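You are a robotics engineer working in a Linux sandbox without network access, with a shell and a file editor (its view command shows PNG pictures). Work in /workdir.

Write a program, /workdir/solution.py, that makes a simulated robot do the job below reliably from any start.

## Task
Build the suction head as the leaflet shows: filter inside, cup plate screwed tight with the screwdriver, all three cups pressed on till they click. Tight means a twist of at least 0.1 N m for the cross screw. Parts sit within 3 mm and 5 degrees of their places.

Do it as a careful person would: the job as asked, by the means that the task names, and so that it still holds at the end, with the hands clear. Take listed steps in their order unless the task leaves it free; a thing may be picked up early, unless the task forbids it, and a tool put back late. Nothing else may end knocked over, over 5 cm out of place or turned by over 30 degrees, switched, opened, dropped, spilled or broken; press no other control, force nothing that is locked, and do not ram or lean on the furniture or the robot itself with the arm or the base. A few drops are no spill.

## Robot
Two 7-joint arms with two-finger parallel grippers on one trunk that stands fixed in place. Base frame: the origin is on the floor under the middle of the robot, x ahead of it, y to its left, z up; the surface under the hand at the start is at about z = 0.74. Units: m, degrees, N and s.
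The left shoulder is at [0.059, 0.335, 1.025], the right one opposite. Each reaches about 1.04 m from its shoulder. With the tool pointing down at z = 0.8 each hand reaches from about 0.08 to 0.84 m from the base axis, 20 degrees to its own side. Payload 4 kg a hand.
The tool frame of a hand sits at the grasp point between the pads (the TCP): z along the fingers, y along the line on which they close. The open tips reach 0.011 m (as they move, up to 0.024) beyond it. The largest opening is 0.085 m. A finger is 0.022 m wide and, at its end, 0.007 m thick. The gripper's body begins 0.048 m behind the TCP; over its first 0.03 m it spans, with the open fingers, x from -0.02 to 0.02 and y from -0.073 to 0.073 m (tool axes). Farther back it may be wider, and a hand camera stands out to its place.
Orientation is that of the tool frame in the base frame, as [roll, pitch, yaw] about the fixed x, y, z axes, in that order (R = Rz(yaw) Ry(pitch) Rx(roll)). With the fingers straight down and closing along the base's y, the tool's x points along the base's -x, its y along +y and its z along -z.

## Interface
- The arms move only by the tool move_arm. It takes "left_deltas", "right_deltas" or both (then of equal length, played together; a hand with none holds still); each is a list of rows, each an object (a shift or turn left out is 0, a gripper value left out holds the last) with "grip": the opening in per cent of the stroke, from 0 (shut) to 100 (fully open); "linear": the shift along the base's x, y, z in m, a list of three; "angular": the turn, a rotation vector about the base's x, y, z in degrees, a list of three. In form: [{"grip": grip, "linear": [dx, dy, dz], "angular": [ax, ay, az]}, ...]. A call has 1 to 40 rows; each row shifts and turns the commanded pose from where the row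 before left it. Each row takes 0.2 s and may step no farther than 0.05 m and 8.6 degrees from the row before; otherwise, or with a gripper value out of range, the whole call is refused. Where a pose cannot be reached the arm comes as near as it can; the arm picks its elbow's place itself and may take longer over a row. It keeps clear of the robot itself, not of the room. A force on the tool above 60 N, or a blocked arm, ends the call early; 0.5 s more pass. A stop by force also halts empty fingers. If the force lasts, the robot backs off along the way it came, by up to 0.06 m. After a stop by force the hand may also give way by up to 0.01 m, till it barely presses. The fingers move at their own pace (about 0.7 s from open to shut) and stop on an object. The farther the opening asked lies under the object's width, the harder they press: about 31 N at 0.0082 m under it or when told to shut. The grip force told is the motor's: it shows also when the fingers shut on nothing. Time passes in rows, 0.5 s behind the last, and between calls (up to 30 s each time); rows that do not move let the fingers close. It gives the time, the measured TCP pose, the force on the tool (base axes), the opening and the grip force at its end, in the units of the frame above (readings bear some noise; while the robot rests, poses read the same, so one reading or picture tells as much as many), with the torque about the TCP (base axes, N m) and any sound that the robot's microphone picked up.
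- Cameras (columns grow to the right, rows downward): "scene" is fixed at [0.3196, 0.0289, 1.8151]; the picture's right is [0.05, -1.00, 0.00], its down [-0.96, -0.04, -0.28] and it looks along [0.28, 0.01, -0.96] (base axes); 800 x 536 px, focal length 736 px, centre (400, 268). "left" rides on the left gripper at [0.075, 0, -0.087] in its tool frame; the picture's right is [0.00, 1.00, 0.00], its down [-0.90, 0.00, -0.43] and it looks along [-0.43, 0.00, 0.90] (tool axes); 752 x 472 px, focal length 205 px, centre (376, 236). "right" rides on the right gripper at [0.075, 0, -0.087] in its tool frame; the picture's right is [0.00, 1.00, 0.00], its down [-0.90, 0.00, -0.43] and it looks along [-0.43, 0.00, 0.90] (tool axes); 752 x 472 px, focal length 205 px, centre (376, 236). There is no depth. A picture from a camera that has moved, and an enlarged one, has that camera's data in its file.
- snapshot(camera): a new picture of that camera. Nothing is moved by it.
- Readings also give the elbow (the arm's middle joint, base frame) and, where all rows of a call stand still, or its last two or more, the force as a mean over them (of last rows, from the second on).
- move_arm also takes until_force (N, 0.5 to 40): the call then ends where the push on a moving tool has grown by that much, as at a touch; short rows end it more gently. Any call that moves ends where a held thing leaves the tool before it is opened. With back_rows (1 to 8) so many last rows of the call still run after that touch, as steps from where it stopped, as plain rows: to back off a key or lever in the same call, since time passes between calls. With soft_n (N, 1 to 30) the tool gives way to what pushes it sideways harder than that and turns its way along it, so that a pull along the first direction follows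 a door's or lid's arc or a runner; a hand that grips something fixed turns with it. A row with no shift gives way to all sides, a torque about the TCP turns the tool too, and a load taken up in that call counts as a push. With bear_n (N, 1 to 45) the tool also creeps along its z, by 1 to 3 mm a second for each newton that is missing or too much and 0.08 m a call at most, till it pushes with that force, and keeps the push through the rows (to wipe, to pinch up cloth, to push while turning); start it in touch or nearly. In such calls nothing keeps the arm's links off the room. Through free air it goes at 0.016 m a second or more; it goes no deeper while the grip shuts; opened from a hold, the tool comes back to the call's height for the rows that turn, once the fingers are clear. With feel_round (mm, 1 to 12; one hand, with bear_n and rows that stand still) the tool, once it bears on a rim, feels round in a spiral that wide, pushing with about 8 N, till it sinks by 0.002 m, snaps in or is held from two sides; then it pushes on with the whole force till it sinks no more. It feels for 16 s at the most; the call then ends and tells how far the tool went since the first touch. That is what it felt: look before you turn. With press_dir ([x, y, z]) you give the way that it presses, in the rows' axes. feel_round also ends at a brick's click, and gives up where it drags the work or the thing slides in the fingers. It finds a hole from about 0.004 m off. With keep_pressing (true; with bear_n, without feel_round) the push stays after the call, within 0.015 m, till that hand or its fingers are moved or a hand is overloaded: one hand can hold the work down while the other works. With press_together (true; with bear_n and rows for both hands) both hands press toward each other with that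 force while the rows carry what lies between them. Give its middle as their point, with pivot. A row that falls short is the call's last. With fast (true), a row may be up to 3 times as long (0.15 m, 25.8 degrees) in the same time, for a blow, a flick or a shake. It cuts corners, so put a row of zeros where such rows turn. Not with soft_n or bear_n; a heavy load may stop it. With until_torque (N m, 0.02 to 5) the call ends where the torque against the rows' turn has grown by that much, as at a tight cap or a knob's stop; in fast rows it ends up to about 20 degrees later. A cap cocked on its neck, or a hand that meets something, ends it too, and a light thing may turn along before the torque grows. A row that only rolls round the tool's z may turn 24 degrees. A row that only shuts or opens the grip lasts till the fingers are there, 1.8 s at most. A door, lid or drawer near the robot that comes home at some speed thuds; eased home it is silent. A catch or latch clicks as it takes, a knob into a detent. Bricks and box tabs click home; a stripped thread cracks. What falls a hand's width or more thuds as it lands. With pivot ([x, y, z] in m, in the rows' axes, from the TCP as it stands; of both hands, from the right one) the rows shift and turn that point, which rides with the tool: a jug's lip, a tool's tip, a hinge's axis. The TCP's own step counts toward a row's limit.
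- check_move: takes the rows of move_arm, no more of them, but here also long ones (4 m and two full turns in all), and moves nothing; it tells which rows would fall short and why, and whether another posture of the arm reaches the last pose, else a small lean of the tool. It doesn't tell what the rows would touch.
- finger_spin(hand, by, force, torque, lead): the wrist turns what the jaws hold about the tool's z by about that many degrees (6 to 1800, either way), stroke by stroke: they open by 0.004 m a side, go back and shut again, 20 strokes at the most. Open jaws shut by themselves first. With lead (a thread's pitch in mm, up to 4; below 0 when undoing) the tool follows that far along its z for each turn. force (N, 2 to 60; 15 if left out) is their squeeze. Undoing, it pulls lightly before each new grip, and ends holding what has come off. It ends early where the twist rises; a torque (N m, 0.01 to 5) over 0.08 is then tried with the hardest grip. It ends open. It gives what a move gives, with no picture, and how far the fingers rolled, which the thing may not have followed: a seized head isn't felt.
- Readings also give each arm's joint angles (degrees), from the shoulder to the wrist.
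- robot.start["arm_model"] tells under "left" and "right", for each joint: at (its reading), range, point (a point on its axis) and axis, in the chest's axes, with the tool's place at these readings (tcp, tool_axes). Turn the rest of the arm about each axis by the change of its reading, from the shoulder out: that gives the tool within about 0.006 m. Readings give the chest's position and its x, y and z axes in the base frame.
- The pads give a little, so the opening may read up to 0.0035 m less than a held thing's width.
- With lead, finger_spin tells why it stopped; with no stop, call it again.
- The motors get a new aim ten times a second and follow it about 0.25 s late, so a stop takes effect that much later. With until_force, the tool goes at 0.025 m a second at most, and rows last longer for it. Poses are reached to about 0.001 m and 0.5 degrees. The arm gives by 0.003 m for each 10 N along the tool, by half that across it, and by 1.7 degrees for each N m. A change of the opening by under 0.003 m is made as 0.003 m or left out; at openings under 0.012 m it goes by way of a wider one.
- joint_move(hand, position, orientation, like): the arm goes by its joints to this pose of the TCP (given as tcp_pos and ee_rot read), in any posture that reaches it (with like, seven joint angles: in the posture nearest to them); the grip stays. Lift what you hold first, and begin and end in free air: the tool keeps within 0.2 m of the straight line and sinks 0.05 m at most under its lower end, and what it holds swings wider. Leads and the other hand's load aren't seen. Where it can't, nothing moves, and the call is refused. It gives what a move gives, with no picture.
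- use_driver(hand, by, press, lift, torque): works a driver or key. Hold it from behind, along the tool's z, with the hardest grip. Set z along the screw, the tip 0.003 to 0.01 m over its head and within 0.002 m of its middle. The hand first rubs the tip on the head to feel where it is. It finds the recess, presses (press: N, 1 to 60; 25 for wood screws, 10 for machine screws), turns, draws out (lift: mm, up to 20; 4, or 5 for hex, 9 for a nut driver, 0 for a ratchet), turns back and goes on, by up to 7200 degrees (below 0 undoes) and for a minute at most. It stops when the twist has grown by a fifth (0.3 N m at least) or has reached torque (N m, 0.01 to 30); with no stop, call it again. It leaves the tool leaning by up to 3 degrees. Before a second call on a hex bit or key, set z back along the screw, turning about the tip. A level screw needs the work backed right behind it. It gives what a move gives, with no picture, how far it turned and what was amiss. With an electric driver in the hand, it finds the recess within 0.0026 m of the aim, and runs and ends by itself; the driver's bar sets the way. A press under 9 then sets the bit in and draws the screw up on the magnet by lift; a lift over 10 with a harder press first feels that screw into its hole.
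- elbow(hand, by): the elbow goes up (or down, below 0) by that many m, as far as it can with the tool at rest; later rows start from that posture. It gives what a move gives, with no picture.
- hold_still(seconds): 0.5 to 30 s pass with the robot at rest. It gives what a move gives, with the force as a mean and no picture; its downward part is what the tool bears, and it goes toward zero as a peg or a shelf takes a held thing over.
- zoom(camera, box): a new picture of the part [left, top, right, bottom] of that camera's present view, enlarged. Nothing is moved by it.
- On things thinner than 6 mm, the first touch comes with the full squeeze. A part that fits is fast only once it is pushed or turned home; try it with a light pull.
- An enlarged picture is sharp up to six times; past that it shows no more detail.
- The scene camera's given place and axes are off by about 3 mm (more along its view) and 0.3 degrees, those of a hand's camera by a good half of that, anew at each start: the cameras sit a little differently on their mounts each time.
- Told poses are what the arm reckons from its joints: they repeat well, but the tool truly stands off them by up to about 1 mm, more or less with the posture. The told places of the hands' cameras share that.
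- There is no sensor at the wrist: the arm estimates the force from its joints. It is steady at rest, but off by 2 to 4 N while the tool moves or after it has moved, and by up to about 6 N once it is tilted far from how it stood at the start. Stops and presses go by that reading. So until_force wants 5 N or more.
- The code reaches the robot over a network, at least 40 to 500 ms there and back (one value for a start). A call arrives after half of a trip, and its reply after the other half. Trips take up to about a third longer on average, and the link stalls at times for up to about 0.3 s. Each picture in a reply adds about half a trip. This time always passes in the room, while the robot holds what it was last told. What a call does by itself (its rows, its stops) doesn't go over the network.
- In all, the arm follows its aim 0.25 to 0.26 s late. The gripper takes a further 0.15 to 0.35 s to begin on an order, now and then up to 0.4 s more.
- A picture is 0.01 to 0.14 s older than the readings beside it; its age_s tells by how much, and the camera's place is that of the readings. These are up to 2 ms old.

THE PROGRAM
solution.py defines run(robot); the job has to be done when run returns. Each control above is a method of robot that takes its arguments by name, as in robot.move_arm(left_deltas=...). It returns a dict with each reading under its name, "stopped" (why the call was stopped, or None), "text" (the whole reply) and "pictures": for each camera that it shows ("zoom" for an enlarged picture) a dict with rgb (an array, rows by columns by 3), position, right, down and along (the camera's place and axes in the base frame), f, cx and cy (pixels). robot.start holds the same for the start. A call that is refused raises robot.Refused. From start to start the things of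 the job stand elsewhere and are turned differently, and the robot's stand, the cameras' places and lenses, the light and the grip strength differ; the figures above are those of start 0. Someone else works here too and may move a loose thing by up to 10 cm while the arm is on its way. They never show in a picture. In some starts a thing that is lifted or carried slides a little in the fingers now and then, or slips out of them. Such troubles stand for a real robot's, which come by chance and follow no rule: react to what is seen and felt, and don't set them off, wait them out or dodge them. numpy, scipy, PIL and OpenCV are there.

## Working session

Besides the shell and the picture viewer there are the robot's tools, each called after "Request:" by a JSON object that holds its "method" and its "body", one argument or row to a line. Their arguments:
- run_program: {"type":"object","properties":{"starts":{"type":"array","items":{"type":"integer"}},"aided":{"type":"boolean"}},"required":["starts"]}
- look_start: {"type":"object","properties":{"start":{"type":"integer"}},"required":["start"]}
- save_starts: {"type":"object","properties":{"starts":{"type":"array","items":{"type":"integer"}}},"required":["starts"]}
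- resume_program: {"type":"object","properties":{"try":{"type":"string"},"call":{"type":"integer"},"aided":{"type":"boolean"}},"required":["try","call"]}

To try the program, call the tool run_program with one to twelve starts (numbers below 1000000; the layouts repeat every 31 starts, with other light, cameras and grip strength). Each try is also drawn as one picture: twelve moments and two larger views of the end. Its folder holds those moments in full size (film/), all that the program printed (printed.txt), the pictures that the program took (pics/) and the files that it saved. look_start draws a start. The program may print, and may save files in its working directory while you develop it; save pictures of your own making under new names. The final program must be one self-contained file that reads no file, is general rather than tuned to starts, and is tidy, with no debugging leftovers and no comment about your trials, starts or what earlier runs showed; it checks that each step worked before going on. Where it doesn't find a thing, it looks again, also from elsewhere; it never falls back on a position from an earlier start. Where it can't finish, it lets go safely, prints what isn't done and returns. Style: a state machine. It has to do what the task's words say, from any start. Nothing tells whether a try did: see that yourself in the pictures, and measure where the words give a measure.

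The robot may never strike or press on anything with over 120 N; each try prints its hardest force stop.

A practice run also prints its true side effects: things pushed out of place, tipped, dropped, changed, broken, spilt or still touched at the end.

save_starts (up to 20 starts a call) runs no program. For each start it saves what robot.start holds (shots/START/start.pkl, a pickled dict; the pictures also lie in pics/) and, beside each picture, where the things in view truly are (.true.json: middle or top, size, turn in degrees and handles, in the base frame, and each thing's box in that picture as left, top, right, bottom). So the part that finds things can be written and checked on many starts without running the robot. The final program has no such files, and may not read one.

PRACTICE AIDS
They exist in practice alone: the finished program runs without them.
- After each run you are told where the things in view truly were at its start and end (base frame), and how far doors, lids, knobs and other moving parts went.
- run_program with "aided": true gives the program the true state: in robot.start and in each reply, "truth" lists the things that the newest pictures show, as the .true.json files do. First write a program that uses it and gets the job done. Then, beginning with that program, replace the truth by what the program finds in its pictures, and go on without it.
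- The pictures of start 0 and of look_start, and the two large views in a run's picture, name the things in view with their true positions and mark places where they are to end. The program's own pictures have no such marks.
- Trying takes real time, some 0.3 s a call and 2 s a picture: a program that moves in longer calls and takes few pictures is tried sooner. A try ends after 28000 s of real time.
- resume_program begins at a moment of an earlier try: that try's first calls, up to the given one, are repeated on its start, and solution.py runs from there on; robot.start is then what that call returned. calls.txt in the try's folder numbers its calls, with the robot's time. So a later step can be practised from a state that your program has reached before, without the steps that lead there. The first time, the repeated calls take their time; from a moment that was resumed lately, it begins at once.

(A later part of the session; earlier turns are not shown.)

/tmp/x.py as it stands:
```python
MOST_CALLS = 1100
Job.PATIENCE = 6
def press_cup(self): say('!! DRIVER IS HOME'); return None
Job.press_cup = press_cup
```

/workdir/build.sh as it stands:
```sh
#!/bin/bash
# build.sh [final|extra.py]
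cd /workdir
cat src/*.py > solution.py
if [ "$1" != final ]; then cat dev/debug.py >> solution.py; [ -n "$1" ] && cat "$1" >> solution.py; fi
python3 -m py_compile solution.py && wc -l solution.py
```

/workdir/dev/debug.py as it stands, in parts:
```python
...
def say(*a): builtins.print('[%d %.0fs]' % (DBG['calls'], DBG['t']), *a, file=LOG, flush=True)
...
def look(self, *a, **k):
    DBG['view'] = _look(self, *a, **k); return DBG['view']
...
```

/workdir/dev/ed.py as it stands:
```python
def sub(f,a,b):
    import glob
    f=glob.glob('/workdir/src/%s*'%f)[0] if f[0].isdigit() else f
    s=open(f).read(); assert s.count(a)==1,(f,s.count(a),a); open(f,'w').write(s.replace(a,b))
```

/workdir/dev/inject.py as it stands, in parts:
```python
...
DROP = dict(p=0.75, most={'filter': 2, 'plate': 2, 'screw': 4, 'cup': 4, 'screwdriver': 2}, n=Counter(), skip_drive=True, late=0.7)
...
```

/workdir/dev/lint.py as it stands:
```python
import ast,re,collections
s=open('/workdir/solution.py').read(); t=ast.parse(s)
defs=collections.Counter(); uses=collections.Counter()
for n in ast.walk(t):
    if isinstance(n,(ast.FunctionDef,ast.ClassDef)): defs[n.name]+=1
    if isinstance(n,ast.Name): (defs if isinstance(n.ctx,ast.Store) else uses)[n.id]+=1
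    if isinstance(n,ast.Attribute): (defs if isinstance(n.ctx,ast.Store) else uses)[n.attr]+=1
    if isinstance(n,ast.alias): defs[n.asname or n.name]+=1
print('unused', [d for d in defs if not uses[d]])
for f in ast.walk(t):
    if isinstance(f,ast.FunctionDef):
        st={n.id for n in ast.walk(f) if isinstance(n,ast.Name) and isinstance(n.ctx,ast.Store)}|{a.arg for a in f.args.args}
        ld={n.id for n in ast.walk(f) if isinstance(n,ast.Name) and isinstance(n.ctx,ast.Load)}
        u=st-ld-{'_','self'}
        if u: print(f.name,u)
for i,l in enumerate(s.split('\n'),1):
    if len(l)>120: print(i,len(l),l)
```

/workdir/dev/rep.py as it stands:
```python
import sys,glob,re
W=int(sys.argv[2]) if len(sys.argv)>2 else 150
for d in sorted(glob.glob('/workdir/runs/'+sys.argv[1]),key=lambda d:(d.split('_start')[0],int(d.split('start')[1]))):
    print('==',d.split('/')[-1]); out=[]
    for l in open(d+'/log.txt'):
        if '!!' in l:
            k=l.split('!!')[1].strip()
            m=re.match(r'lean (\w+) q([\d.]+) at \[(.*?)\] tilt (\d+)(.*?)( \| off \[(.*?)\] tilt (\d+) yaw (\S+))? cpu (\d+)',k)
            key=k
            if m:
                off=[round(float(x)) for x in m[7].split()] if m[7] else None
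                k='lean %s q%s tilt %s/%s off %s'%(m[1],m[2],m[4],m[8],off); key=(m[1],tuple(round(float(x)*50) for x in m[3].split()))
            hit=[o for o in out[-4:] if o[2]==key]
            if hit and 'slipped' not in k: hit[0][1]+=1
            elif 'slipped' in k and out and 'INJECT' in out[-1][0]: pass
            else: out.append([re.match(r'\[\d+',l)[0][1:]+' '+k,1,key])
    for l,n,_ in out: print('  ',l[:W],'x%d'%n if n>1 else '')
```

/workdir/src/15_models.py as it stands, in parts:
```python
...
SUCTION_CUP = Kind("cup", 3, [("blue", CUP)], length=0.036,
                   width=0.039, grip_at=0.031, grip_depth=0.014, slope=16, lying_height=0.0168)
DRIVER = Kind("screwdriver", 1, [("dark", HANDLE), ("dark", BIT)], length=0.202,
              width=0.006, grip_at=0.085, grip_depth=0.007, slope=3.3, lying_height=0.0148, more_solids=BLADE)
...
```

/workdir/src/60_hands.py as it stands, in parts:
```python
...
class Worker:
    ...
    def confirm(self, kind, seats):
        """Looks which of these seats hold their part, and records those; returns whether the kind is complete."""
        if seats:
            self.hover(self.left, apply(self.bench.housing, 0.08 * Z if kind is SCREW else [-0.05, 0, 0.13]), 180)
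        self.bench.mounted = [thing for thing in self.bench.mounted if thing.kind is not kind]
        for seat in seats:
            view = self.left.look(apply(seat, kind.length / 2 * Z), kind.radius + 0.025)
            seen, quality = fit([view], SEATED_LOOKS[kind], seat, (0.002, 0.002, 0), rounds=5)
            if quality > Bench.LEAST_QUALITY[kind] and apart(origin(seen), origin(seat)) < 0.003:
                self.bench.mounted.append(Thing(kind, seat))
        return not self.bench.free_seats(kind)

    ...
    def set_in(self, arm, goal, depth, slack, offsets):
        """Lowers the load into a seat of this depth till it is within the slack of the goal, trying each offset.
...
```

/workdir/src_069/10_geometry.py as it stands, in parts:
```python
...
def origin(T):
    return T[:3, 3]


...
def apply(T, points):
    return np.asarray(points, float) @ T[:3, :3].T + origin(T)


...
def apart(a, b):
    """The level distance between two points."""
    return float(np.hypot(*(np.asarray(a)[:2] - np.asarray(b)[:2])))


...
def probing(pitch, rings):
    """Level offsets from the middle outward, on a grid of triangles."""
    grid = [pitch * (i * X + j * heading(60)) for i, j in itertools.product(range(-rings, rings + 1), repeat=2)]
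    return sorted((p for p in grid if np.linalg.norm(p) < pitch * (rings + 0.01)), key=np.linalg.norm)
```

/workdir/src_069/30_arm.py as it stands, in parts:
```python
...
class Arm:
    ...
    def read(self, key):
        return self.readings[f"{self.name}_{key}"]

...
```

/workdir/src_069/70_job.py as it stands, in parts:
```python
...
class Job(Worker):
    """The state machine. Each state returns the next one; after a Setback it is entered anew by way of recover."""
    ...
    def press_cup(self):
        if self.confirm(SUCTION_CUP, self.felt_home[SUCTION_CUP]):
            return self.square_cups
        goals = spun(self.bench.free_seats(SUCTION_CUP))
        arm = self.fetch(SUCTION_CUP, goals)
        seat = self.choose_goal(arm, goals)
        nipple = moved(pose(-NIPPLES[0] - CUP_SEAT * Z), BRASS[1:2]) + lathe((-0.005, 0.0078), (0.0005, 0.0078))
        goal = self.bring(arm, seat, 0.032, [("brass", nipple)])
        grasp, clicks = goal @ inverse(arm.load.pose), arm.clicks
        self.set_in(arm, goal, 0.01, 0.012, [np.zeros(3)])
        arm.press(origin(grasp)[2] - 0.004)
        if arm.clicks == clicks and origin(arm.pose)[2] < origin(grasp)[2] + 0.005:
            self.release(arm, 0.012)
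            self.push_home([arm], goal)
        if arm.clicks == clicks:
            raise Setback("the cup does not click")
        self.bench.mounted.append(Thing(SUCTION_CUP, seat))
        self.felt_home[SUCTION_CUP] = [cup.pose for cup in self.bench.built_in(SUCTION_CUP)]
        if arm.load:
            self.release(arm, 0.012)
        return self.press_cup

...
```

```bash
cd /workdir; awk -F'[[ ]' '$2>=835 && $2<=886' runs/069_start57/log.txt | cut -c1-190; echo; awk -F'[[ ]' '$2>=913 && $2<=1000' runs/069_start232/log.txt | cut -c1-190
```

```text
[844 1754s]   closed 0.0265 off [0.1 0.  0.8] q [10.1, 53.8, -36.2, 85.5, 36.8, 52.8, 47.2]
[850 1766s]   load cup q0.57 at [0.6276 0.1903 0.8758] tilt 2 | off [-1.4 -0.7 -1.2] tilt 1 yaw 82.0 moved [-1.   0.5  2. ] [ 0.5 -1.4 -0.1] open 0.0265
[850 1766s]   fit in bring q0.71 moved [ 0.1 -0.3  0. ] [0. 0. 0.] to [0.6291 0.19   0.828 ]
[850 1766s]  set_in [0.6294 0.1906 0.8694] yaw 180 lean 2@159 q [6.4, 45.4, -14.9, 67.2, 11.3, 68.8, -20.6]
[856 1776s]    poke True [0.2 0.4 7.4] [0.8, 0.5, -0.1]
[864 1786s]     ['heard: snap']
[865 1788s]    press 1 -3.1 [5.8, 0.2, -2.1] [0.6323 0.1904 0.8209]
[869 1794s] STATE press_cup
[873 1798s]   fit in confirm q0.70 moved [2.9 0.8 0. ] [0. 0. 0.] to [0.6319 0.1912 0.828 ]
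[877 1802s]   see(scene) cup q0.71 at [0.6302 0.1887 0.854 ] tilt 0 | off [-0.8 -1.3  7. ] tilt 6 yaw 74.0
[882 1813s]   see(hand) cup q0.51 at [0.6377 0.1973 0.8528] tilt 47 | off [6.7 7.3 5.8] tilt 6 yaw 74.0
[886 1818s]   see(hand) cup q0.54 at [0.637  0.1968 0.8528] tilt 43 | off [6.  6.8 5.8] tilt 6 yaw 74.0
[886 1818s]  grasp cup left [0.6312 0.1902 0.8705] yaw 48 lean 0@-180 open 0.055 cost -3.0

[913 1969s]   fit in confirm q0.71 moved [-0.5 -0.1  0. ] [0. 0. 0.] to [ 0.6778 -0.0118  0.828 ]
[917 1975s]   see(scene) cup q0.75 at [0.431  0.08   0.7568] tilt 66 | off [ 0.  -1.   0.8] tilt 67 yaw 105.0
[930 1999s]   !! lean cup q0.67 at [0.4308 0.0801 0.7585] tilt 67 | off [-0.2 -0.9  2.5] tilt 67 yaw 105.0 cpu 9
[935 2016s]   see(hand) cup q0.65 at [0.4302 0.0799 0.7568] tilt 67 | off [-0.8 -1.1  0.8] tilt 67 yaw 105.0
[935 2016s]  grasp cup left [0.4182 0.0799 0.77  ] yaw -180 lean 0@-180 open 0.055 cost -1.7
[945 2033s]   closed 0.0273 off [ 0.4 -0.3  0.5] q [10.1, 47.4, -38.2, 106.9, 43.5, 41.6, -73.6]
[952 2048s]   load cup q0.43 at [0.6793 0.0892 0.8785] tilt 0 | off [ 0.3 -0.8  1.5] tilt 1 yaw -145.0 moved [-0.2  0.2 -0.5] [ 0.1 -0.2  0.5] open 0.0397
[952 2048s]   fit in bring q0.32 moved [ 0.2 -0.   0. ] [0. 0. 0.] to [0.6792 0.0887 0.828 ]
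[952 2048s]  set_in [0.6788 0.0959 0.8621] yaw -90 lean 67@90 q [-26.9, 77.5, -58.6, 63.3, -12.3, 57.7, -79.0]
[958 2058s]    poke True [0.3 0.2 9.3] [4.9, 3.1, 3.0]
[963 2065s]     ['heard: snap']
[964 2067s]    press 1 5.9 [3.5, 2.1, 2.8] [0.6795 0.0882 0.83  ]
[968 2073s] STATE press_cup
[972 2081s]   fit in confirm q0.69 moved [-1.5 -0.1  0. ] [0. 0. 0.] to [0.5901 0.039  0.828 ]
[973 2081s]   fit in confirm q0.68 moved [-0.7 -0.3  0. ] [0. 0. 0.] to [ 0.6776 -0.012   0.828 ]
[974 2081s]   fit in confirm q0.59 moved [-1.1 -0.8  0. ] [0. 0. 0.] to [0.6779 0.088  0.828 ]
[974 2081s] STATE square_cups
[992 2110s]    press 1 8.0 [1.0, -0.6, 2.0] None
[995 2113s]   fit in set_square q0.69 moved [-0.4  0.3  1.9] [-0.  0.  0.] to [0.6786 0.0891 0.8299]
```

```bash
cd /workdir; cat src/30_arm.py | sed -n '95,282p'
```

```text
    @property
    def held(self):
        """The load in the base frame."""
        return Thing(self.load.kind, self.pose @ self.load.pose)

    @property
    def solids(self):
        """Hulls round the parts of the hand, the six of the fingers first, and round the arm's links."""
        joints = [self.shoulder, self.read("elbow"), origin(backed(self.pose, WRIST))]
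        cube = box(*[(-0.055, 0.055)] * 3)
        return moved(self.pose, [box(*corners.T) for corners in hand_boxes(self.opening)]) \
            + [np.vstack([a + cube, b + cube]) for a, b in zip(joints, joints[1:])]

    def points(self):
        """Points all over the hand and its load, in the tool frame."""
        return np.vstack([hand_points(round(self.opening, 3)), *(self.load.solids if self.load else [])])

    # Reach

    def posture(self, T):
        """For a tool pose: the arm's stretch, the wrist's bend and roll, and the yaw that centres the last joint."""
        way = origin(T) - WRIST * T[:3, 2] - self.shoulder
        stretch = np.linalg.norm(way)
        dip = np.arccos(np.clip((stretch ** 2 + FOREARM ** 2 - UPPER_ARM ** 2) / (2 * stretch * FOREARM), -1, 1))
        forearm = turn([-way[1], way[0], 0], np.degrees(dip)) @ way
        roll = wrap(bearing(swing(T[:3, 2], -Z) @ forearm) - bearing(way))
        return stretch, angle(forearm, T[:3, 2]), roll, bearing(way) + roll + 163 * self.side

    def strain(self, T):
        """How awkward a tool pose is for this arm: 0 if easy, infinite if out of reach."""
        stretch, bend, roll, middle = self.posture(T)
        last_joint = abs(wrap(yaw_and_lean(T[:3, :3])[0] - middle))
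        if not (0.3 < stretch < 0.724 and 22 < bend < 114 and abs(roll) < 125 and last_joint < 155):
            return np.inf
        return sum(max(0, excess) for excess in ((stretch - 0.69) / 0.015, (45 - bend) / 10, (bend - 100) / 7,
                                                 (abs(roll) - 90) / 15, (last_joint - 115) / 15))

    def within_reach(self, T):
        """The pose, drawn level toward the shoulder as far as the arm's length asks."""
        way = origin(backed(T, WRIST)) - self.shoulder
        excess = np.hypot(*way[:2]) - np.sqrt(0.722 ** 2 - way[2] ** 2)
        return shifted(T, -max(0, excess) * unit(way * [1, 1, 0]))

    def path(self, goals, step=0.04, turn_step=7.0):
        """Poses in short steps from the hand's pose through the goals; long turns go the way the last joint allows."""
        poses, T = [], self.pose
        for goal in goals:
            (yaw, lean), (new_yaw, new_lean) = yaw_and_lean(T[:3, :3]), yaw_and_lean(goal[:3, :3])
            spin, way = wrap(new_yaw - yaw), origin(goal) - origin(T)
            if abs(spin) > 5 or np.linalg.norm(way) > 0.1:
                middle, new_middle = self.posture(T)[3], self.posture(goal)[3]
                spin = new_middle + wrap(new_yaw - new_middle) - middle - wrap(yaw - middle)
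            steps = max(np.linalg.norm(way) / step, (abs(spin) + np.linalg.norm(new_lean - lean)) / turn_step)
            if steps > 1e-3:
                poses += [pose(origin(T) + k * way, tool_axes(yaw + k * spin, lean + k * (new_lean - lean)))
                          for k in eased(steps)]
            T = goal
        return poses or [T]

    def rows(self, poses):
        return [{"linear": (origin(b) - origin(a)).tolist(),
                 "angular": rotation_vector(b[:3, :3] @ a[:3, :3].T).tolist()}
                for a, b in zip([self.pose] + poses, poses)]

    def can_follow(self, goals):
        """Asks the robot whether the whole way through the goals is in reach."""
        poses = self.path(goals)
        poses = poses[::-1][::len(poses) // 40 + 1][::-1]
        try:
            reply = self.robot.check_move(**{self.name + "_deltas": self.rows(poses)})
        except self.robot.Refused:
            return False
        return "every row is in reach" in reply["text"]

    # Moves

    def call(self, tool, **arguments):
        try:
            reply = getattr(self.robot, tool)(**arguments)
        except self.robot.Refused as refusal:
            raise Setback(f"the robot refused {tool}: {refusal}")
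        self.readings.update(reply)
        self.at_rest = tool == "hold_still"
        self.clicks += "snap" in reply["text"].partition("heard")[2]
        if self.load and (self.opening < 0.002 or "left the tool" in (reply["stopped"] or "")):
            name, self.load = self.load.kind.name, None
            raise Setback(f"the {name} slipped out of the {self.name} hand")
        return reply

    def play(self, rows, **options):
        return self.call("move_arm", **{self.name + "_deltas": rows}, **options)

    def move(self, *goals, step=0.04, turn_step=7.0, **options):
        """Moves through the goals; returns why it was stopped, or None."""
        poses = self.path(goals, step, turn_step)
        for first in range(0, len(poses), 40):
            part = poses[first:first + 40]
            stop = self.play(self.rows(part), **options)["stopped"]
            if not stop and not options and not near(self.pose, part[-1], 0.005, 3):
                stop = self.play(self.rows(self.path(part[-1:], step, turn_step)[:40]))["stopped"]
            if stop or not near(self.pose, part[-1], 0.01, 4):
                return stop or "it fell short"
        return None

    def go(self, *goals, **options):
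        stop = self.move(*goals, **options)
        if stop:
            raise Setback(f"the {self.name} hand was stopped: {stop}")

    def rest(self):
        if not self.at_rest:
            self.call("hold_still", seconds=0.6)

    def go_exactly(self, goal):
        """Goes to a nearby pose, and again while the hand comes to rest beside it."""
        for _ in range(3):
            self.rest()
            if near(self.pose, goal, 0.0003, 0.3):
                break
            self.go(goal, step=0.01, turn_step=4)

    def lift(self, height, step=0.015):
        self.go(self.within_reach(raised(self.pose, height)), step=step)
        self.rest()

    def lower(self, depth, force=6.0, step=0.002):
        """Goes down gently; returns whether the hand or its load touched something on the way."""
        return bool(self.move(raised(self.pose, -depth), step=step, until_force=force))

    def press(self, lowest):
        """Pushes down ever harder, till something clicks or the hand sinks to the lowest height; then eases off."""
        clicks, aim = self.clicks, origin(self.pose)[2]
        while self.clicks == clicks and self.read("wrist_force")[2] < 32 and aim + 0.03 > origin(self.pose)[2] > lowest:
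            self.play([{"linear": [0, 0, -0.002]}] * 2 + [{}])
            aim -= 0.004
        self.play([{"linear": [0, 0, (origin(self.pose)[2] - aim) / 4]}] * 4)

    def twist(self, point, axis, degrees, pace):
        """Presses along an axis and turns clockwise about it; returns whether the twist rose and stopped it."""
        step = pose(point, turn(axis, -pace)) @ pose(-point)
        for done in np.arange(0, degrees, 30 * pace):
            count = min(30, round((degrees - done) / pace))
            poses = [np.linalg.matrix_power(step, k + 1) @ self.pose for k in range(count)]
            stop = self.play(self.rows(poses), bear_n=10, press_dir=(-axis).tolist(), until_torque=0.4)["stopped"]
            if stop and "torque" not in stop:
                raise Setback(f"the {self.name} hand was stopped: {stop}")
            if stop:
                return True
        return False

    def grip(self, opening):
        self.play([{"grip": float(np.clip(100 * opening / STROKE, 0, 100))}])

    def let_go(self, opening):
        self.load = None
        self.grip(opening)
        self.rest()

    # Looks

    def look(self, point=None, radius=None):
        self.rest()
        return self.camera.look(point, radius, self.pose, self.solids[:7])

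    def unwind(self):
        """Takes the arm by its joints into its working posture, over the table's near side."""
        self.call("joint_move", hand=self.name, position=[0.36, 0.24 * self.side, 0.95],
                  orientation=[180, 0, wrap(180 + 30 * self.side)], like=[-10, 18, -30, 120, 15, 45, 115])

    def calibrate(self):
        """Learns the table's colour and, from the open fingers' outline, where the camera truly sits."""
        self.grip(STROKE)
        self.lift(-0.09, step=0.03)
        self.camera.balance(self.look(apply(self.pose, [0.05, 0, 0.1]), 0.05))
        pads = [np.vstack([pad(STROKE) + side * y * Y for y in (0.0425, 0.049)]) for side in (1, -1)]
        results = []
        for _ in range(2):
            self.go(shifted(self.pose, 0.09 * self.side * Y))
            self.rest()
            view = self.camera.look(origin(self.pose), 0.05, self.pose)
            seen, quality = fit([view], [("dark", pads)], self.pose, (0.002, 0.002, 0.003),
                                frame=self.pose[:3, :3], rounds=5)
            results.append((quality, origin(inverse(self.pose) @ seen)))
        quality, offset = max(results, key=lambda result: result[0])
        if quality < 0.25:
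            raise Setback(f"the {self.name} camera does not show the fingers")
        self.camera.error = self.camera.error - offset
```

```bash
cd /workdir; cat > /tmp/e.py <<'EOF'
exec(open('/workdir/dev/ed.py').read())
sub('60', '''        for seat in seats:
            view = self.left.look(apply(seat, kind.length / 2 * Z), kind.radius + 0.025)
''', '''        play = 0.006 if kind is SUCTION_CUP else 0.003
        for seat in seats:
            view = self.left.look(apply(seat, kind.length / 2 * Z), kind.radius + 0.025)
''')
sub('60', '''apart(origin(seen), origin(seat)) < 0.003:''', '''apart(origin(seen), origin(seat)) < play:''')
sub('70', '''self.set_in(arm, goal, 0.01, 0.012, [np.zeros(3)])''', '''self.set_in(arm, goal, 0.012, 0.012, probing(0.0015, 1))''')
EOF
python3 /tmp/e.py; grep -n "def probing" -A6 src/10_geometry.py; (cat dev/inject.py; cat <<'EOF'
DROP.update(p=0.8, late=0.85, most={'filter': 0, 'plate': 0, 'screw': 0, 'cup': 0, 'screwdriver': 4})
MOST_CALLS = 1300
Job.PATIENCE = 10
def press_cup(self): say('!! DRIVER IS HOME'); return None
Job.press_cup = press_cup
EOF
) > /tmp/x.py; ./build.sh /tmp/x.py
```

```text
148:def probing(pitch, rings):
149-    """Level offsets from the middle outward, on a grid of triangles."""
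150-    grid = [pitch * (i * X + j * heading(60)) for i, j in itertools.product(range(-rings, rings + 1), repeat=2)]
151-    return sorted((p for p in grid if np.linalg.norm(p) < pitch * (rings + 0.01)), key=np.linalg.norm)
152-
2376 solution.py
```

Request:
{"method": "run_program", "body": {
  "starts": [58,52,55,57,60,61,35,44],
  "aided": true
}}

```text
start 58: the program ran to its end; ended at 1261 s after 738 calls; force stops 0; side effects: none; picture: runs/071_start58/film.png
truly, at the start (base frame, m): air filter middle [0.596, 0.058, 0.759], turned -175.0 degrees; cup plate middle [0.693, 0.472, 0.755], turned -104.0 degrees; cross screw middle [0.497, 0.136, 0.744], turned -80.0 degrees; suction cup middle [0.683, -0.086, 0.77], turned 0.0 degrees; suction cup middle [0.597, -0.119, 0.758], turned 2.0 degrees; suction cup middle [0.719, -0.165, 0.758], turned 144.0 degrees; cross screwdriver middle [0.426, 0.054, 0.755], turned -78.0 degrees
truly, at the end (base frame, m): air filter middle [0.6, 0.19, 0.81], turned -154.0 degrees; cup plate middle [0.585, 0.19, 0.83], turned -90.0 degrees; cross screw middle [0.6, 0.155, 0.824], turned -139.0 degrees; cross screw middle [0.6, 0.225, 0.824], turned 123.0 degrees; suction cup middle [0.683, -0.086, 0.77], turned 0.0 degrees; suction cup middle [0.597, -0.119, 0.758], turned 2.0 degrees; suction cup middle [0.719, -0.165, 0.758], turned 144.0 degrees; short divider middle [0.465, -0.885, 0.769], turned -90.0 degrees; short divider middle [0.515, -0.885, 0.769], turned -90.0 degrees

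start 52: the program ran to its end; ended at 1038 s after 581 calls; force stops 0; side effects: none; picture: runs/071_start52/film.png
truly, at the start (base frame, m): air filter middle [0.686, 0.218, 0.759], turned 96.0 degrees; cup plate middle [0.566, 0.358, 0.755], turned 101.0 degrees; cross screw middle [0.618, 0.213, 0.744], turned -117.0 degrees; cross screw middle [0.535, 0.059, 0.744], turned -102.0 degrees; suction cup middle [0.801, 0.058, 0.758], turned 125.0 degrees; suction cup middle [0.668, 0.014, 0.758], turned -122.0 degrees; suction cup middle [0.756, -0.155, 0.758], turned -16.0 degrees; cross screwdriver middle [0.429, -0.081, 0.755], turned -63.0 degrees
truly, at the end (base frame, m): cup plate middle [0.635, 0.09, 0.83], turned -91.0 degrees; cross screw middle [0.65, 0.125, 0.824], turned 120.0 degrees; cross screw middle [0.65, 0.055, 0.824], turned -89.0 degrees; suction cup middle [0.801, 0.058, 0.758], turned 125.0 degrees; suction cup middle [0.34, 0.2, 0.758], turned -35.0 degrees; suction cup middle [0.756, -0.155, 0.758], turned -16.0 degrees; cross screwdriver middle [0.426, -0.083, 0.752], turned -67.0 degrees; leaflet middle [0.939, 0.09, 0.873], turned -90.0 degrees

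start 55: the program ran to its end; ended at 798 s after 487 calls; force stops 0; side effects: none; picture: runs/071_start55/film.png
truly, at the start (base frame, m): air filter middle [0.436, 0.047, 0.759], turned 6.0 degrees; cup plate middle [0.58, 0.341, 0.755], turned 161.0 degrees; cross screw middle [0.538, -0.179, 0.744], turned -11.0 degrees; cross screw middle [0.714, -0.32, 0.744], turned -83.0 degrees; suction cup middle [0.628, 0.197, 0.758], turned -58.0 degrees; suction cup middle [0.657, -0.046, 0.758], turned -38.0 degrees; suction cup middle [0.734, -0.042, 0.758], turned -165.0 degrees; cross screwdriver middle [0.421, -0.107, 0.755], turned -84.0 degrees
truly, at the end (base frame, m): air filter middle [0.601, 0.04, 0.81], turned -57.0 degrees; cup plate middle [0.585, 0.04, 0.83], turned -91.0 degrees; cross screw middle [0.6, 0.075, 0.824], turned 89.0 degrees; cross screw middle [0.6, 0.005, 0.824], turned -91.0 degrees; suction cup middle [0.628, 0.197, 0.758], turned -58.0 degrees; suction cup middle [0.431, 0.122, 0.758], turned -138.0 degrees; suction cup middle [0.734, -0.042, 0.758], turned -165.0 degrees

start 57: the program ran to its end; ended at 981 s after 541 calls; force stops 0; side effects: none; picture: runs/071_start57/film.png
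truly, at the start (base frame, m): air filter middle [0.597, 0.034, 0.759], turned 38.0 degrees; cup plate middle [0.648, 0.413, 0.755], turned -63.0 degrees; cross screw middle [0.722, 0.089, 0.744], turned -31.0 degrees; cross screw middle [0.793, -0.078, 0.744], turned 8.0 degrees; suction cup middle [0.686, 0.082, 0.758], turned 65.0 degrees; suction cup middle [0.524, 0.06, 0.758], turned -21.0 degrees; suction cup middle [0.722, -0.209, 0.758], turned 117.0 degrees; cross screwdriver middle [0.526, -0.112, 0.755], turned -74.0 degrees
truly, at the end (base frame, m): air filter middle [0.6, 0.14, 0.81], turned 126.0 degrees; cup plate middle [0.585, 0.141, 0.83], turned -91.0 degrees; cross screw middle [0.6, 0.175, 0.824], turned 89.0 degrees; cross screw middle [0.6, 0.105, 0.824], turned -118.0 degrees; suction cup middle [0.4, 0.039, 0.758], turned -51.0 degrees; suction cup middle [0.524, 0.06, 0.758], turned -21.0 degrees; suction cup middle [0.722, -0.209, 0.758], turned 117.0 degrees

start 60: the program ran to its end; ended at 1168 s after 663 calls; force stops 0; side effects: none; picture: runs/071_start60/film.png
truly, at the start (base frame, m): air filter middle [0.743, 0.259, 0.759], turned -129.0 degrees; cup plate middle [0.516, 0.25, 0.755], turned 119.0 degrees; cross screw middle [0.792, 0.304, 0.744], turned -22.0 degrees; cross screw middle [0.791, 0.023, 0.744], turned 75.0 degrees; suction cup middle [0.618, 0.102, 0.758], turned -135.0 degrees; suction cup middle [0.811, 0.104, 0.758], turned 90.0 degrees; suction cup middle [0.718, -0.158, 0.758], turned 105.0 degrees; cross screwdriver middle [0.544, 0.03, 0.755], turned -71.0 degrees
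truly, at the end (base frame, m): air filter middle [0.65, 0.191, 0.81], turned -39.0 degrees; cup plate middle [0.635, 0.191, 0.83], turned -91.0 degrees; cross screw middle [0.65, 0.155, 0.824], turned -89.0 degrees; cross screw middle [0.65, 0.225, 0.824], turned 132.0 degrees; suction cup middle [0.406, 0.032, 0.756], turned 39.0 degrees; suction cup middle [0.811, 0.104, 0.758], turned 90.0 degrees; suction cup middle [0.718, -0.158, 0.758], turned 105.0 degrees

start 61: the program ran to its end; ended at 1633 s after 766 calls; force stops 0; side effects: none; picture: runs/071_start61/film.png
truly, at the start (base frame, m): air filter middle [0.605, -0.12, 0.759], turned 123.0 degrees; cup plate middle [0.633, 0.29, 0.755], turned -145.0 degrees; cross screw middle [0.717, -0.363, 0.744], turned -36.0 degrees; cross screw middle [0.532, -0.124, 0.744], turned 100.0 degrees; suction cup middle [0.685, 0.057, 0.758], turned -62.0 degrees; suction cup middle [0.754, -0.068, 0.758], turned 69.0 degrees; suction cup middle [0.714, -0.155, 0.758], turned 67.0 degrees; cross screwdriver middle [0.46, -0.177, 0.755], turned -96.0 degrees
truly, at the end (base frame, m): air filter middle [0.6, -0.01, 0.81], turned -31.0 degrees; cup plate middle [0.585, -0.01, 0.83], turned -89.0 degrees; cross screw middle [0.6, -0.045, 0.824], turned -119.0 degrees; cross screw middle [0.6, 0.025, 0.824], turned 77.0 degrees; suction cup middle [0.333, 0.022, 0.756], turned -53.0 degrees; suction cup middle [0.754, -0.068, 0.758], turned 69.0 degrees; suction cup middle [0.714, -0.155, 0.758], turned 67.0 degrees

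start 35: the program ran to its end; ended at 1386 s after 737 calls; force stops 0; side effects: none; picture: runs/071_start35/film.png
truly, at the start (base frame, m): air filter middle [0.452, 0.198, 0.759], turned -141.0 degrees; cup plate middle [0.706, 0.239, 0.755], turned 77.0 degrees; cross screw middle [0.755, 0.006, 0.744], turned 65.0 degrees; cross screw middle [0.753, 0.073, 0.744], turned -84.0 degrees; suction cup middle [0.677, 0.015, 0.758], turned -9.0 degrees; suction cup middle [0.508, 0.056, 0.758], turned -75.0 degrees; suction cup middle [0.733, -0.258, 0.758], turned -21.0 degrees; cross screwdriver middle [0.466, -0.12, 0.755], turned -123.0 degrees
truly, at the end (base frame, m): air filter middle [0.65, 0.091, 0.81], turned -60.0 degrees; cup plate middle [0.635, 0.09, 0.83], turned -90.0 degrees; cross screw middle [0.65, 0.055, 0.824], turned -84.0 degrees; cross screw middle [0.65, 0.125, 0.824], turned 87.0 degrees; suction cup middle [0.431, 0.2, 0.758], turned 69.0 degrees; suction cup middle [0.276, 0.178, 0.757], turned 48.0 degrees; suction cup middle [0.733, -0.258, 0.758], turned -21.0 degrees

start 44: the program ran to its end; ended at 1243 s after 684 calls; force stops 0; side effects: none; picture: runs/071_start44/film.png
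truly, at the start (base frame, m): air filter middle [0.538, 0.141, 0.759], turned 57.0 degrees; cup plate middle [0.727, 0.461, 0.755], turned -16.0 degrees; cross screw middle [0.742, 0.052, 0.744], turned -111.0 degrees; cross screw middle [0.627, 0.015, 0.744], turned 96.0 degrees; suction cup middle [0.702, 0.233, 0.758], turned 125.0 degrees; suction cup middle [0.76, 0.098, 0.758], turned -95.0 degrees; suction cup middle [0.664, -0.082, 0.77], turned -144.0 degrees; cross screwdriver middle [0.518, -0.1, 0.755], turned -87.0 degrees
truly, at the end (base frame, m): air filter middle [0.65, 0.14, 0.81], turned 89.0 degrees; cup plate middle [0.635, 0.14, 0.83], turned -90.0 degrees; cross screw middle [0.65, 0.175, 0.824], turned 32.0 degrees; cross screw middle [0.65, 0.105, 0.824], turned -92.0 degrees; suction cup middle [0.458, 0.199, 0.758], turned 70.0 degrees; suction cup middle [0.369, -0.04, 0.758], turned 124.0 degrees; suction cup middle [0.664, -0.082, 0.77], turned -144.0 degrees
```

```bash
cd /workdir; python3 dev/rep.py '071*' 130 | head -170
```

```text
== 071_start35
   393 INJECT screwdriver [-0.036 -0.006  0.182] 
   398 LANDED [] x2
   413 lean screwdriver q0.57 tilt 87/157 off [1, 0, 7] 
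   454 INJECT screwdriver [ 0.001 -0.     0.201] 
   474 lean screwdriver q0.64 tilt 87/22 off [0, -1, 0] 
   535 INJECT screwdriver [-0.011 -0.001  0.201] 
   540 LANDED [] x2
   556 lean cup q0.62 tilt 77/77 off [-1, 0, 1] 
   569 lean screwdriver q0.56 tilt 87/137 off [2, -1, 5] 
   610 INJECT screwdriver [-0.046 -0.008  0.178] 
   631 lean cup q0.61 tilt 74/77 off [0, 0, 0] 
   644 lean screwdriver q0.59 tilt 87/157 off [-1, -1, 7] 
   737 DRIVER IS HOME 
== 071_start44
   213 seat_plate: the plate is not where it was 
   233 lean plate q0.67 tilt 0/0 off [0, 0, 0] 
   467 INJECT screwdriver [-0.028 -0.042  0.18 ] 
   472 LANDED [] x2
   487 lean screwdriver q0.53 tilt 87/65 off [2, -2, 0] x2
   509 return_driver: the fingers did not close on the screwdriver 
   555 INJECT screwdriver [-0.082 -0.046  0.08 ] 
   573 lean screwdriver q0.33 tilt 133/99 off [16, 37, -3] 
   583 return_driver: the screwdriver is not where it was 
   603 lean screwdriver q0.56 tilt 60/98 off [3, 0, 2] 
   628 INJECT screwdriver [-0.079 -0.119  0.015] 
   635 LANDED [] 
   650 lean screwdriver q0.61 tilt 87/157 off [-2, 0, 7] 
   684 DRIVER IS HOME 
== 071_start52
   393 INJECT screwdriver [-0.086 -0.014  0.117] 
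   400 LANDED [] x2
   415 lean screwdriver q0.58 tilt 87/115 off [-3, 2, 4] x2
   458 INJECT screwdriver [0.    0.    0.202] 
   581 DRIVER IS HOME 
== 071_start55
   373 INJECT screwdriver [-0.145  0.011  0.098] 
   380 LANDED [] 
   395 lean screwdriver q0.57 tilt 87/79 off [-4, 2, 2] 
   487 DRIVER IS HOME 
== 071_start57
   163 seat_plate: the plate slipped out of the left hand 
   169 LANDED [([0.052, 0.272, -0.06], 0)] 
   184 lean plate q0.80 tilt 0/0 off [0, 0, 0] 
   389 take_driver: the screwdriver is not where it was 
   409 lean screwdriver q0.55 tilt 87/0 off [-1, 0, 0] x2
   431 take_driver: the screwdriver slipped out of the right hand 
   437 LANDED [] 
   541 DRIVER IS HOME 
== 071_start58
   395 INJECT screwdriver [-0.044 -0.032  0.154] 
   401 LANDED [] x2
   417 lean screwdriver q0.59 tilt 87/101 off [3, 1, 3] 
   459 INJECT screwdriver [-0.015 -0.012  0.201] 
   481 lean screwdriver q0.65 tilt 87/0 off [-1, 0, 0] x2
   506 INJECT screwdriver [-0.054 -0.046  0.07 ] 
   513 LANDED [] x3
   554 INJECT screwdriver [-0.16  -0.198  0.043] 
   577 lean screwdriver q0.60 tilt 87/157 off [-2, 0, 7] 
   622 tighten: the screwdriver slipped out of the left hand 
   644 lean screwdriver q0.60 tilt 87/22 off [0, -1, 0] 
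   738 DRIVER IS HOME 
== 071_start60
   332 take_driver: the screwdriver slipped out of the right hand 
   336 LANDED [] x2
   336 recover: the right hand was stopped: stopped in row 1 (right hand): the held thing left the tool; the commanded pose is now th 
   351 lean screwdriver q0.60 tilt 87/0 off [0, -1, 0] x3
   367 take_driver: the screwdriver slipped out of the right hand 
   412 INJECT screwdriver [-0.127 -0.19  -0.011] 
   419 LANDED [] x3
   477 INJECT screwdriver [-0.056 -0.034  0.141] 
   497 lean screwdriver q0.60 tilt 87/0 off [0, -1, 0] 
   562 INJECT screwdriver [-0.018 -0.042  0.202] 
   582 lean screwdriver q0.53 tilt 87/22 off [-1, -2, 0] x2
   607 return_driver: the screwdriver slipped out of the right hand 
   613 LANDED [] 
   663 DRIVER IS HOME 
== 071_start61
   75 insert_filter: the filter is not where it was 
   101 lean filter q0.62 tilt 0/0 off [-1, 0, 0] 
   400 INJECT screwdriver [-0.068  0.023  0.175] 
   405 LANDED [] x2
   421 lean cup q0.70 tilt 74/76 off [0, 0, 1] 
   434 lean screwdriver q0.61 tilt 87/0 off [0, 1, 0] 
   494 INJECT screwdriver [-0.001 -0.022  0.201] 
   515 lean screwdriver q0.50 tilt 115/154 off [-2, -1, 6] 
   554 INJECT screwdriver [-0.    -0.001  0.2  ] 
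   559 LANDED [] x2
   575 lean cup q0.71 tilt 74/76 off [0, 0, 1] 
   588 lean screwdriver q0.60 tilt 87/173 off [0, 0, 7] 
   631 INJECT screwdriver [-0.066  0.023  0.182] 
   653 lean cup q0.76 tilt 0/0 off [0, 1, 0] 
   668 lean cup q0.69 tilt 67/67 off [0, 0, 1] 
   683 lean screwdriver q0.55 tilt 87/0 off [-1, 0, 0] 
   766 DRIVER IS HOME 
```

```bash
cd /workdir && cp -r src src_071 && ./build.sh final && python3 dev/lint.py; wc -l solution.py; ls runs | tail -5
```

```text
2146 solution.py
unused ['_']
2146 solution.py
071_start55
071_start57
071_start58
071_start60
071_start61
```

```bash
cd /workdir && cat src/70_job*
```

```text
# ---------------------------------------------------------------------- the job

WORK_AREA = box(np.linspace(0.35, 0.85, 9), np.linspace(-0.25, 0.4, 9), [TABLE])
HANDOVER = pose([0.42, -0.06, 0.805], axes([0, 1, 1], Z))
HANDLE_HOLD = inverse(pose(0.155 * Z, axes(-Z, Y)))


class Job(Worker):
    """The state machine. Each state returns the next one; after a Setback it is entered anew by way of recover."""
    PATIENCE = 24

    def __init__(self, robot):
        super().__init__(robot)
        self.interrupted, self.felt_home = None, {CUP_PLATE: [], SUCTION_CUP: []}
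        self.head, self.tight = None, 0
        self.blade_hold = None

    def run(self):
        state, visits = self.get_ready, Counter()
        while state:
            visits[state] += 1
            if visits[state] > self.PATIENCE:
                state = self.give_up
            try:
                following = state()
            except Setback as setback:
                print(f"{state.__name__}: {setback}")
                if state != self.recover:
                    self.interrupted, visits[self.recover] = state, 0
                following = self.recover
            state = following

    def get_ready(self):
        for arm in self.arms:
            arm.unwind()
            arm.calibrate()
            arm.lift(0.09, step=0.045)
            for arm.parking, station in enumerate(arm.retreat):
                arm.go(station)
                view = self.scene.look(hidden=arm.solids)
                if view.share(WORK_AREA[view.shows(WORK_AREA)]) > 0.95:
                    break
        return self.find_fixtures

    def find_fixtures(self):
        if self.bench:
            self.park()
        self.scene.balance(self.scene.look(np.array([0.5, 0.05, TABLE]), 0.15))
        view = self.scene.look()
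        leaflet, housing = find_leaflet(view), find_housing(self.scene.look(origin(find_housing(view)), 0.06))
        self.bench, places = Bench(housing, leaflet), [housing]
        for yaw in (60, 240):
            self.hover(self.left, origin(places[-1]) + 0.07 * Z, yaw)
            places.append(find_housing(self.left.look(origin(places[-1]), 0.07)))
        if not near(places[1], places[2], 0.004, 3):
            raise Setback("the two close looks at the housing do not agree")
        error = np.mean([origin(T) for T in places[1:]], axis=0) - origin(housing)
        yaw = np.mean([bearing(T[:3, 0]) for T in places[1:]])
        self.scene.error = self.scene.error + error
        self.bench = Bench(pose(origin(housing) + error, turn(Z, yaw)), shifted(leaflet, error))
        return self.insert_filter

    def insert_filter(self):
        seats = self.bench.seats(AIR_FILTER)
        if self.confirm(AIR_FILTER, seats):
            return self.clear_round_housing
        goals = spun(seats)
        arm = self.fetch(AIR_FILTER, goals)
        goal = self.bring(arm, self.choose_goal(arm, goals), 0.045, [("red", moved(pose(FILTER_DEPTH * Z), SEAL))])
        self.set_in(arm, goal, FILTER_DEPTH, 0.004, probing(0.0015, 2))
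        self.release(arm)
        return self.insert_filter

    def clear_round_housing(self):
        """Moves away the screws and cups that the growing head would overhang, and lays upended cups down."""
        self.survey()
        bench = self.bench
        cups = [solid for seat in bench.seats(SUCTION_CUP) for solid in moved(seat, CUP)]
        head = moved(bench.housing, CUP_PLATE.solids) + cups
        for thing in bench.all(SCREW) + bench.all(SUCTION_CUP):
            places = self.resting_places(thing.kind, 1)
            if apart(thing.middle, origin(bench.housing)) < 0.16:
                now, later = (self.plan(thing, places, self.arms, False, more=more) for more in ((), head))
                upended = thing.kind is SUCTION_CUP and not (thing.upright or thing.lies)
                if now and (upended or not later or later.cost > now.cost + 2.5) and self.move_aside(thing, 1):
                    return self.clear_round_housing
        return self.seat_plate

    def seat_plate(self):
        if self.confirm(CUP_PLATE, self.felt_home[CUP_PLATE]):
            return self.stand_screw
        goal = self.bench.housing
        arm = self.fetch(CUP_PLATE, [(goal, 0)])
        self.bring(arm, goal, 0.035)
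        self.set_in(arm, goal, 0.014, 0.003, probing(0.0012, 2))
        self.felt_home[CUP_PLATE] = [goal]
        self.bench.mounted.append(Thing(CUP_PLATE, goal))
        self.release(arm)
        return self.seat_plate

    def stand_screw(self):
        seats = [raised(seat, -SCREW_TRAVEL * (i < self.tight)) for i, seat in enumerate(self.bench.seats(SCREW))]
        if self.confirm(SCREW, seats):
            return self.take_driver
        goals = spun([raised(seat, 0.002) for seat in self.bench.free_seats(SCREW)])
        arm = self.fetch(SCREW, goals)
        if abs(arm.opening - SCREW.width) > 0.002:
            raise Setback("the screw is not held by its head")
        goal = self.bring(arm, self.choose_goal(arm, goals), 0.016, [("dark", [ring(0.0034, PLATE_TOP - 0.0025)])])
        self.set_in(arm, goal, PLATE_TOP - 0.002, 0.003, probing(0.0012, 2))
        self.release(arm, 0.005)
        return self.stand_screw

    def take_driver(self):
        """The right hand lifts the screwdriver by its blade, and the left takes its handle from behind."""
        giver = self.fetch(DRIVER, [(HANDOVER, 0)], [self.right])
        self.blade_hold = giver.load.pose
        self.travel(giver, HANDOVER @ inverse(giver.load.pose))
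        self.hand_over(giver, HANDLE_HOLD, 0.031)
        return self.tighten

    def tighten(self):
        if not self.left.load:
            return self.take_driver
        if self.head is None:
            self.head = self.find_head(self.left, self.bench.seats(SCREW)[self.tight])
        if self.head is None:
            return self.return_driver
        self.drive(self.left, self.head)
        self.head, self.tight = None, self.tight + 1
        return self.tighten if self.tight < SCREW.count else self.return_driver

    def return_driver(self):
        if self.left.load:
            self.travel(self.left, HANDOVER @ inverse(self.left.load.pose))
            self.hand_over(self.left, self.blade_hold, DRIVER.width)
            self.put_down(self.right, self.resting_places(DRIVER, self.right.side))
        if self.at_home(self.find(DRIVER)[0]):
            return self.press_cup if self.tight == SCREW.count else self.stand_screw
        goals = self.resting_places(DRIVER, self.right.side)
        self.put_down(self.fetch(DRIVER, goals), goals)
        return self.return_driver

    def press_cup(self):
        if self.confirm(SUCTION_CUP, self.felt_home[SUCTION_CUP]):
            return self.square_cups
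        goals = spun(self.bench.free_seats(SUCTION_CUP))
        arm = self.fetch(SUCTION_CUP, goals)
        seat = self.choose_goal(arm, goals)
        nipple = moved(pose(-NIPPLES[0] - CUP_SEAT * Z), BRASS[1:2]) + lathe((-0.005, 0.0078), (0.0005, 0.0078))
        goal = self.bring(arm, seat, 0.032, [("brass", nipple)])
        grasp, clicks = goal @ inverse(arm.load.pose), arm.clicks
        self.set_in(arm, goal, 0.012, 0.012, probing(0.0015, 1))
        arm.press(origin(grasp)[2] - 0.004)
        if arm.clicks == clicks and origin(arm.pose)[2] < origin(grasp)[2] + 0.005:
            self.release(arm, 0.012)
            self.push_home([arm], goal)
        if arm.clicks == clicks:
            raise Setback("the cup does not click")
        self.bench.mounted.append(Thing(SUCTION_CUP, seat))
        self.felt_home[SUCTION_CUP] = [cup.pose for cup in self.bench.built_in(SUCTION_CUP)]
        if arm.load:
            self.release(arm, 0.012)
        return self.press_cup

    def square_cups(self):
        seats = self.bench.seats(SUCTION_CUP)
        askew = sum(not self.set_square(seat) for seat in seats)
        if not self.confirm(SUCTION_CUP, seats):
            return self.press_cup
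        self.park()
        print(f"Not done: {askew} x cup not seen to stand straight." if askew else "The suction head is built.")
        return None

    def recover(self):
        """Lifts the hands clear and frees them; only a screwdriver in working hold is kept."""
        self.upset = True
        for arm in sorted((arm for arm in self.arms if self.bench and not arm.parked), key=lambda arm: bool(arm.load)):
            headroom = origin(arm.retreat[0])[2] - origin(arm.pose)[2]
            if headroom > 0.01:
                self.lift_off(arm, HOVER if not arm.load else 0.03)
            if arm.flipped or not arm.load and not arm.can_follow([raised(arm.pose, 0.01), arm.retreat[0]]):
                arm.move(arm.within_reach(raised(arm.pose, max(0.01, headroom))))
                arm.unwind()
            if arm.load and not (arm.load.kind is DRIVER and near(arm.load.pose, HANDLE_HOLD, 0.05, 30)):
                self.put_down(arm, self.resting_places(arm.load.kind, arm.side))
        return self.interrupted

    def give_up(self):
        """Leaves the hands empty and clear, and tells what is not done."""
        if DRIVER in self.homes:
            with suppress(Setback):
                self.return_driver()
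        for arm in self.arms:
            with suppress(Setback):
                if arm.load:
                    arm.lower(arm.held.floor - TABLE + 0.005, step=0.005)
                    self.release(arm)
        if self.bench:
            with suppress(Setback):
                self.park()
        for kind in (AIR_FILTER, CUP_PLATE, SCREW, SUCTION_CUP):
            missing = len(self.bench.free_seats(kind)) if self.bench else kind.count
            if missing:
                print(f"Not done: {missing} x {kind.name} not in place.")
        if self.tight < SCREW.count:
            print(f"Not done: {SCREW.count - self.tight} x screw not tight.")


def run(robot):
    Job(robot).run()
```

```bash
cd /workdir && ls src; wc -c src/*; cat build.sh; cat dev/lint.py
```

```text
10_geometry.py
15_models.py
20_vision.py
30_arm.py
40_bench.py
50_planner.py
60_hands.py
70_job.py
  3928 src/10_geometry.py
  6742 src/15_models.py
 11786 src/20_vision.py
 13264 src/30_arm.py
 20826 src/40_bench.py
 14062 src/50_planner.py
 25813 src/60_hands.py
  9886 src/70_job.py
106307 total
#!/bin/bash
# build.sh [final|extra.py]
cd /workdir
cat src/*.py > solution.py
if [ "$1" != final ]; then cat dev/debug.py >> solution.py; [ -n "$1" ] && cat "$1" >> solution.py; fi
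python3 -m py_compile solution.py && wc -l solution.py
import ast,re,collections
s=open('/workdir/solution.py').read(); t=ast.parse(s)
defs=collections.Counter(); uses=collections.Counter()
for n in ast.walk(t):
    if isinstance(n,(ast.FunctionDef,ast.ClassDef)): defs[n.name]+=1
    if isinstance(n,ast.Name): (defs if isinstance(n.ctx,ast.Store) else uses)[n.id]+=1
    if isinstance(n,ast.Attribute): (defs if isinstance(n.ctx,ast.Store) else uses)[n.attr]+=1
    if isinstance(n,ast.alias): defs[n.asname or n.name]+=1
print('unused', [d for d in defs if not uses[d]])
for f in ast.walk(t):
    if isinstance(f,ast.FunctionDef):
        st={n.id for n in ast.walk(f) if isinstance(n,ast.Name) and isinstance(n.ctx,ast.Store)}|{a.arg for a in f.args.args}
        ld={n.id for n in ast.walk(f) if isinstance(n,ast.Name) and isinstance(n.ctx,ast.Load)}
        u=st-ld-{'_','self'}
        if u: print(f.name,u)
for i,l in enumerate(s.split('\n'),1):
    if len(l)>120: print(i,len(l),l)
```

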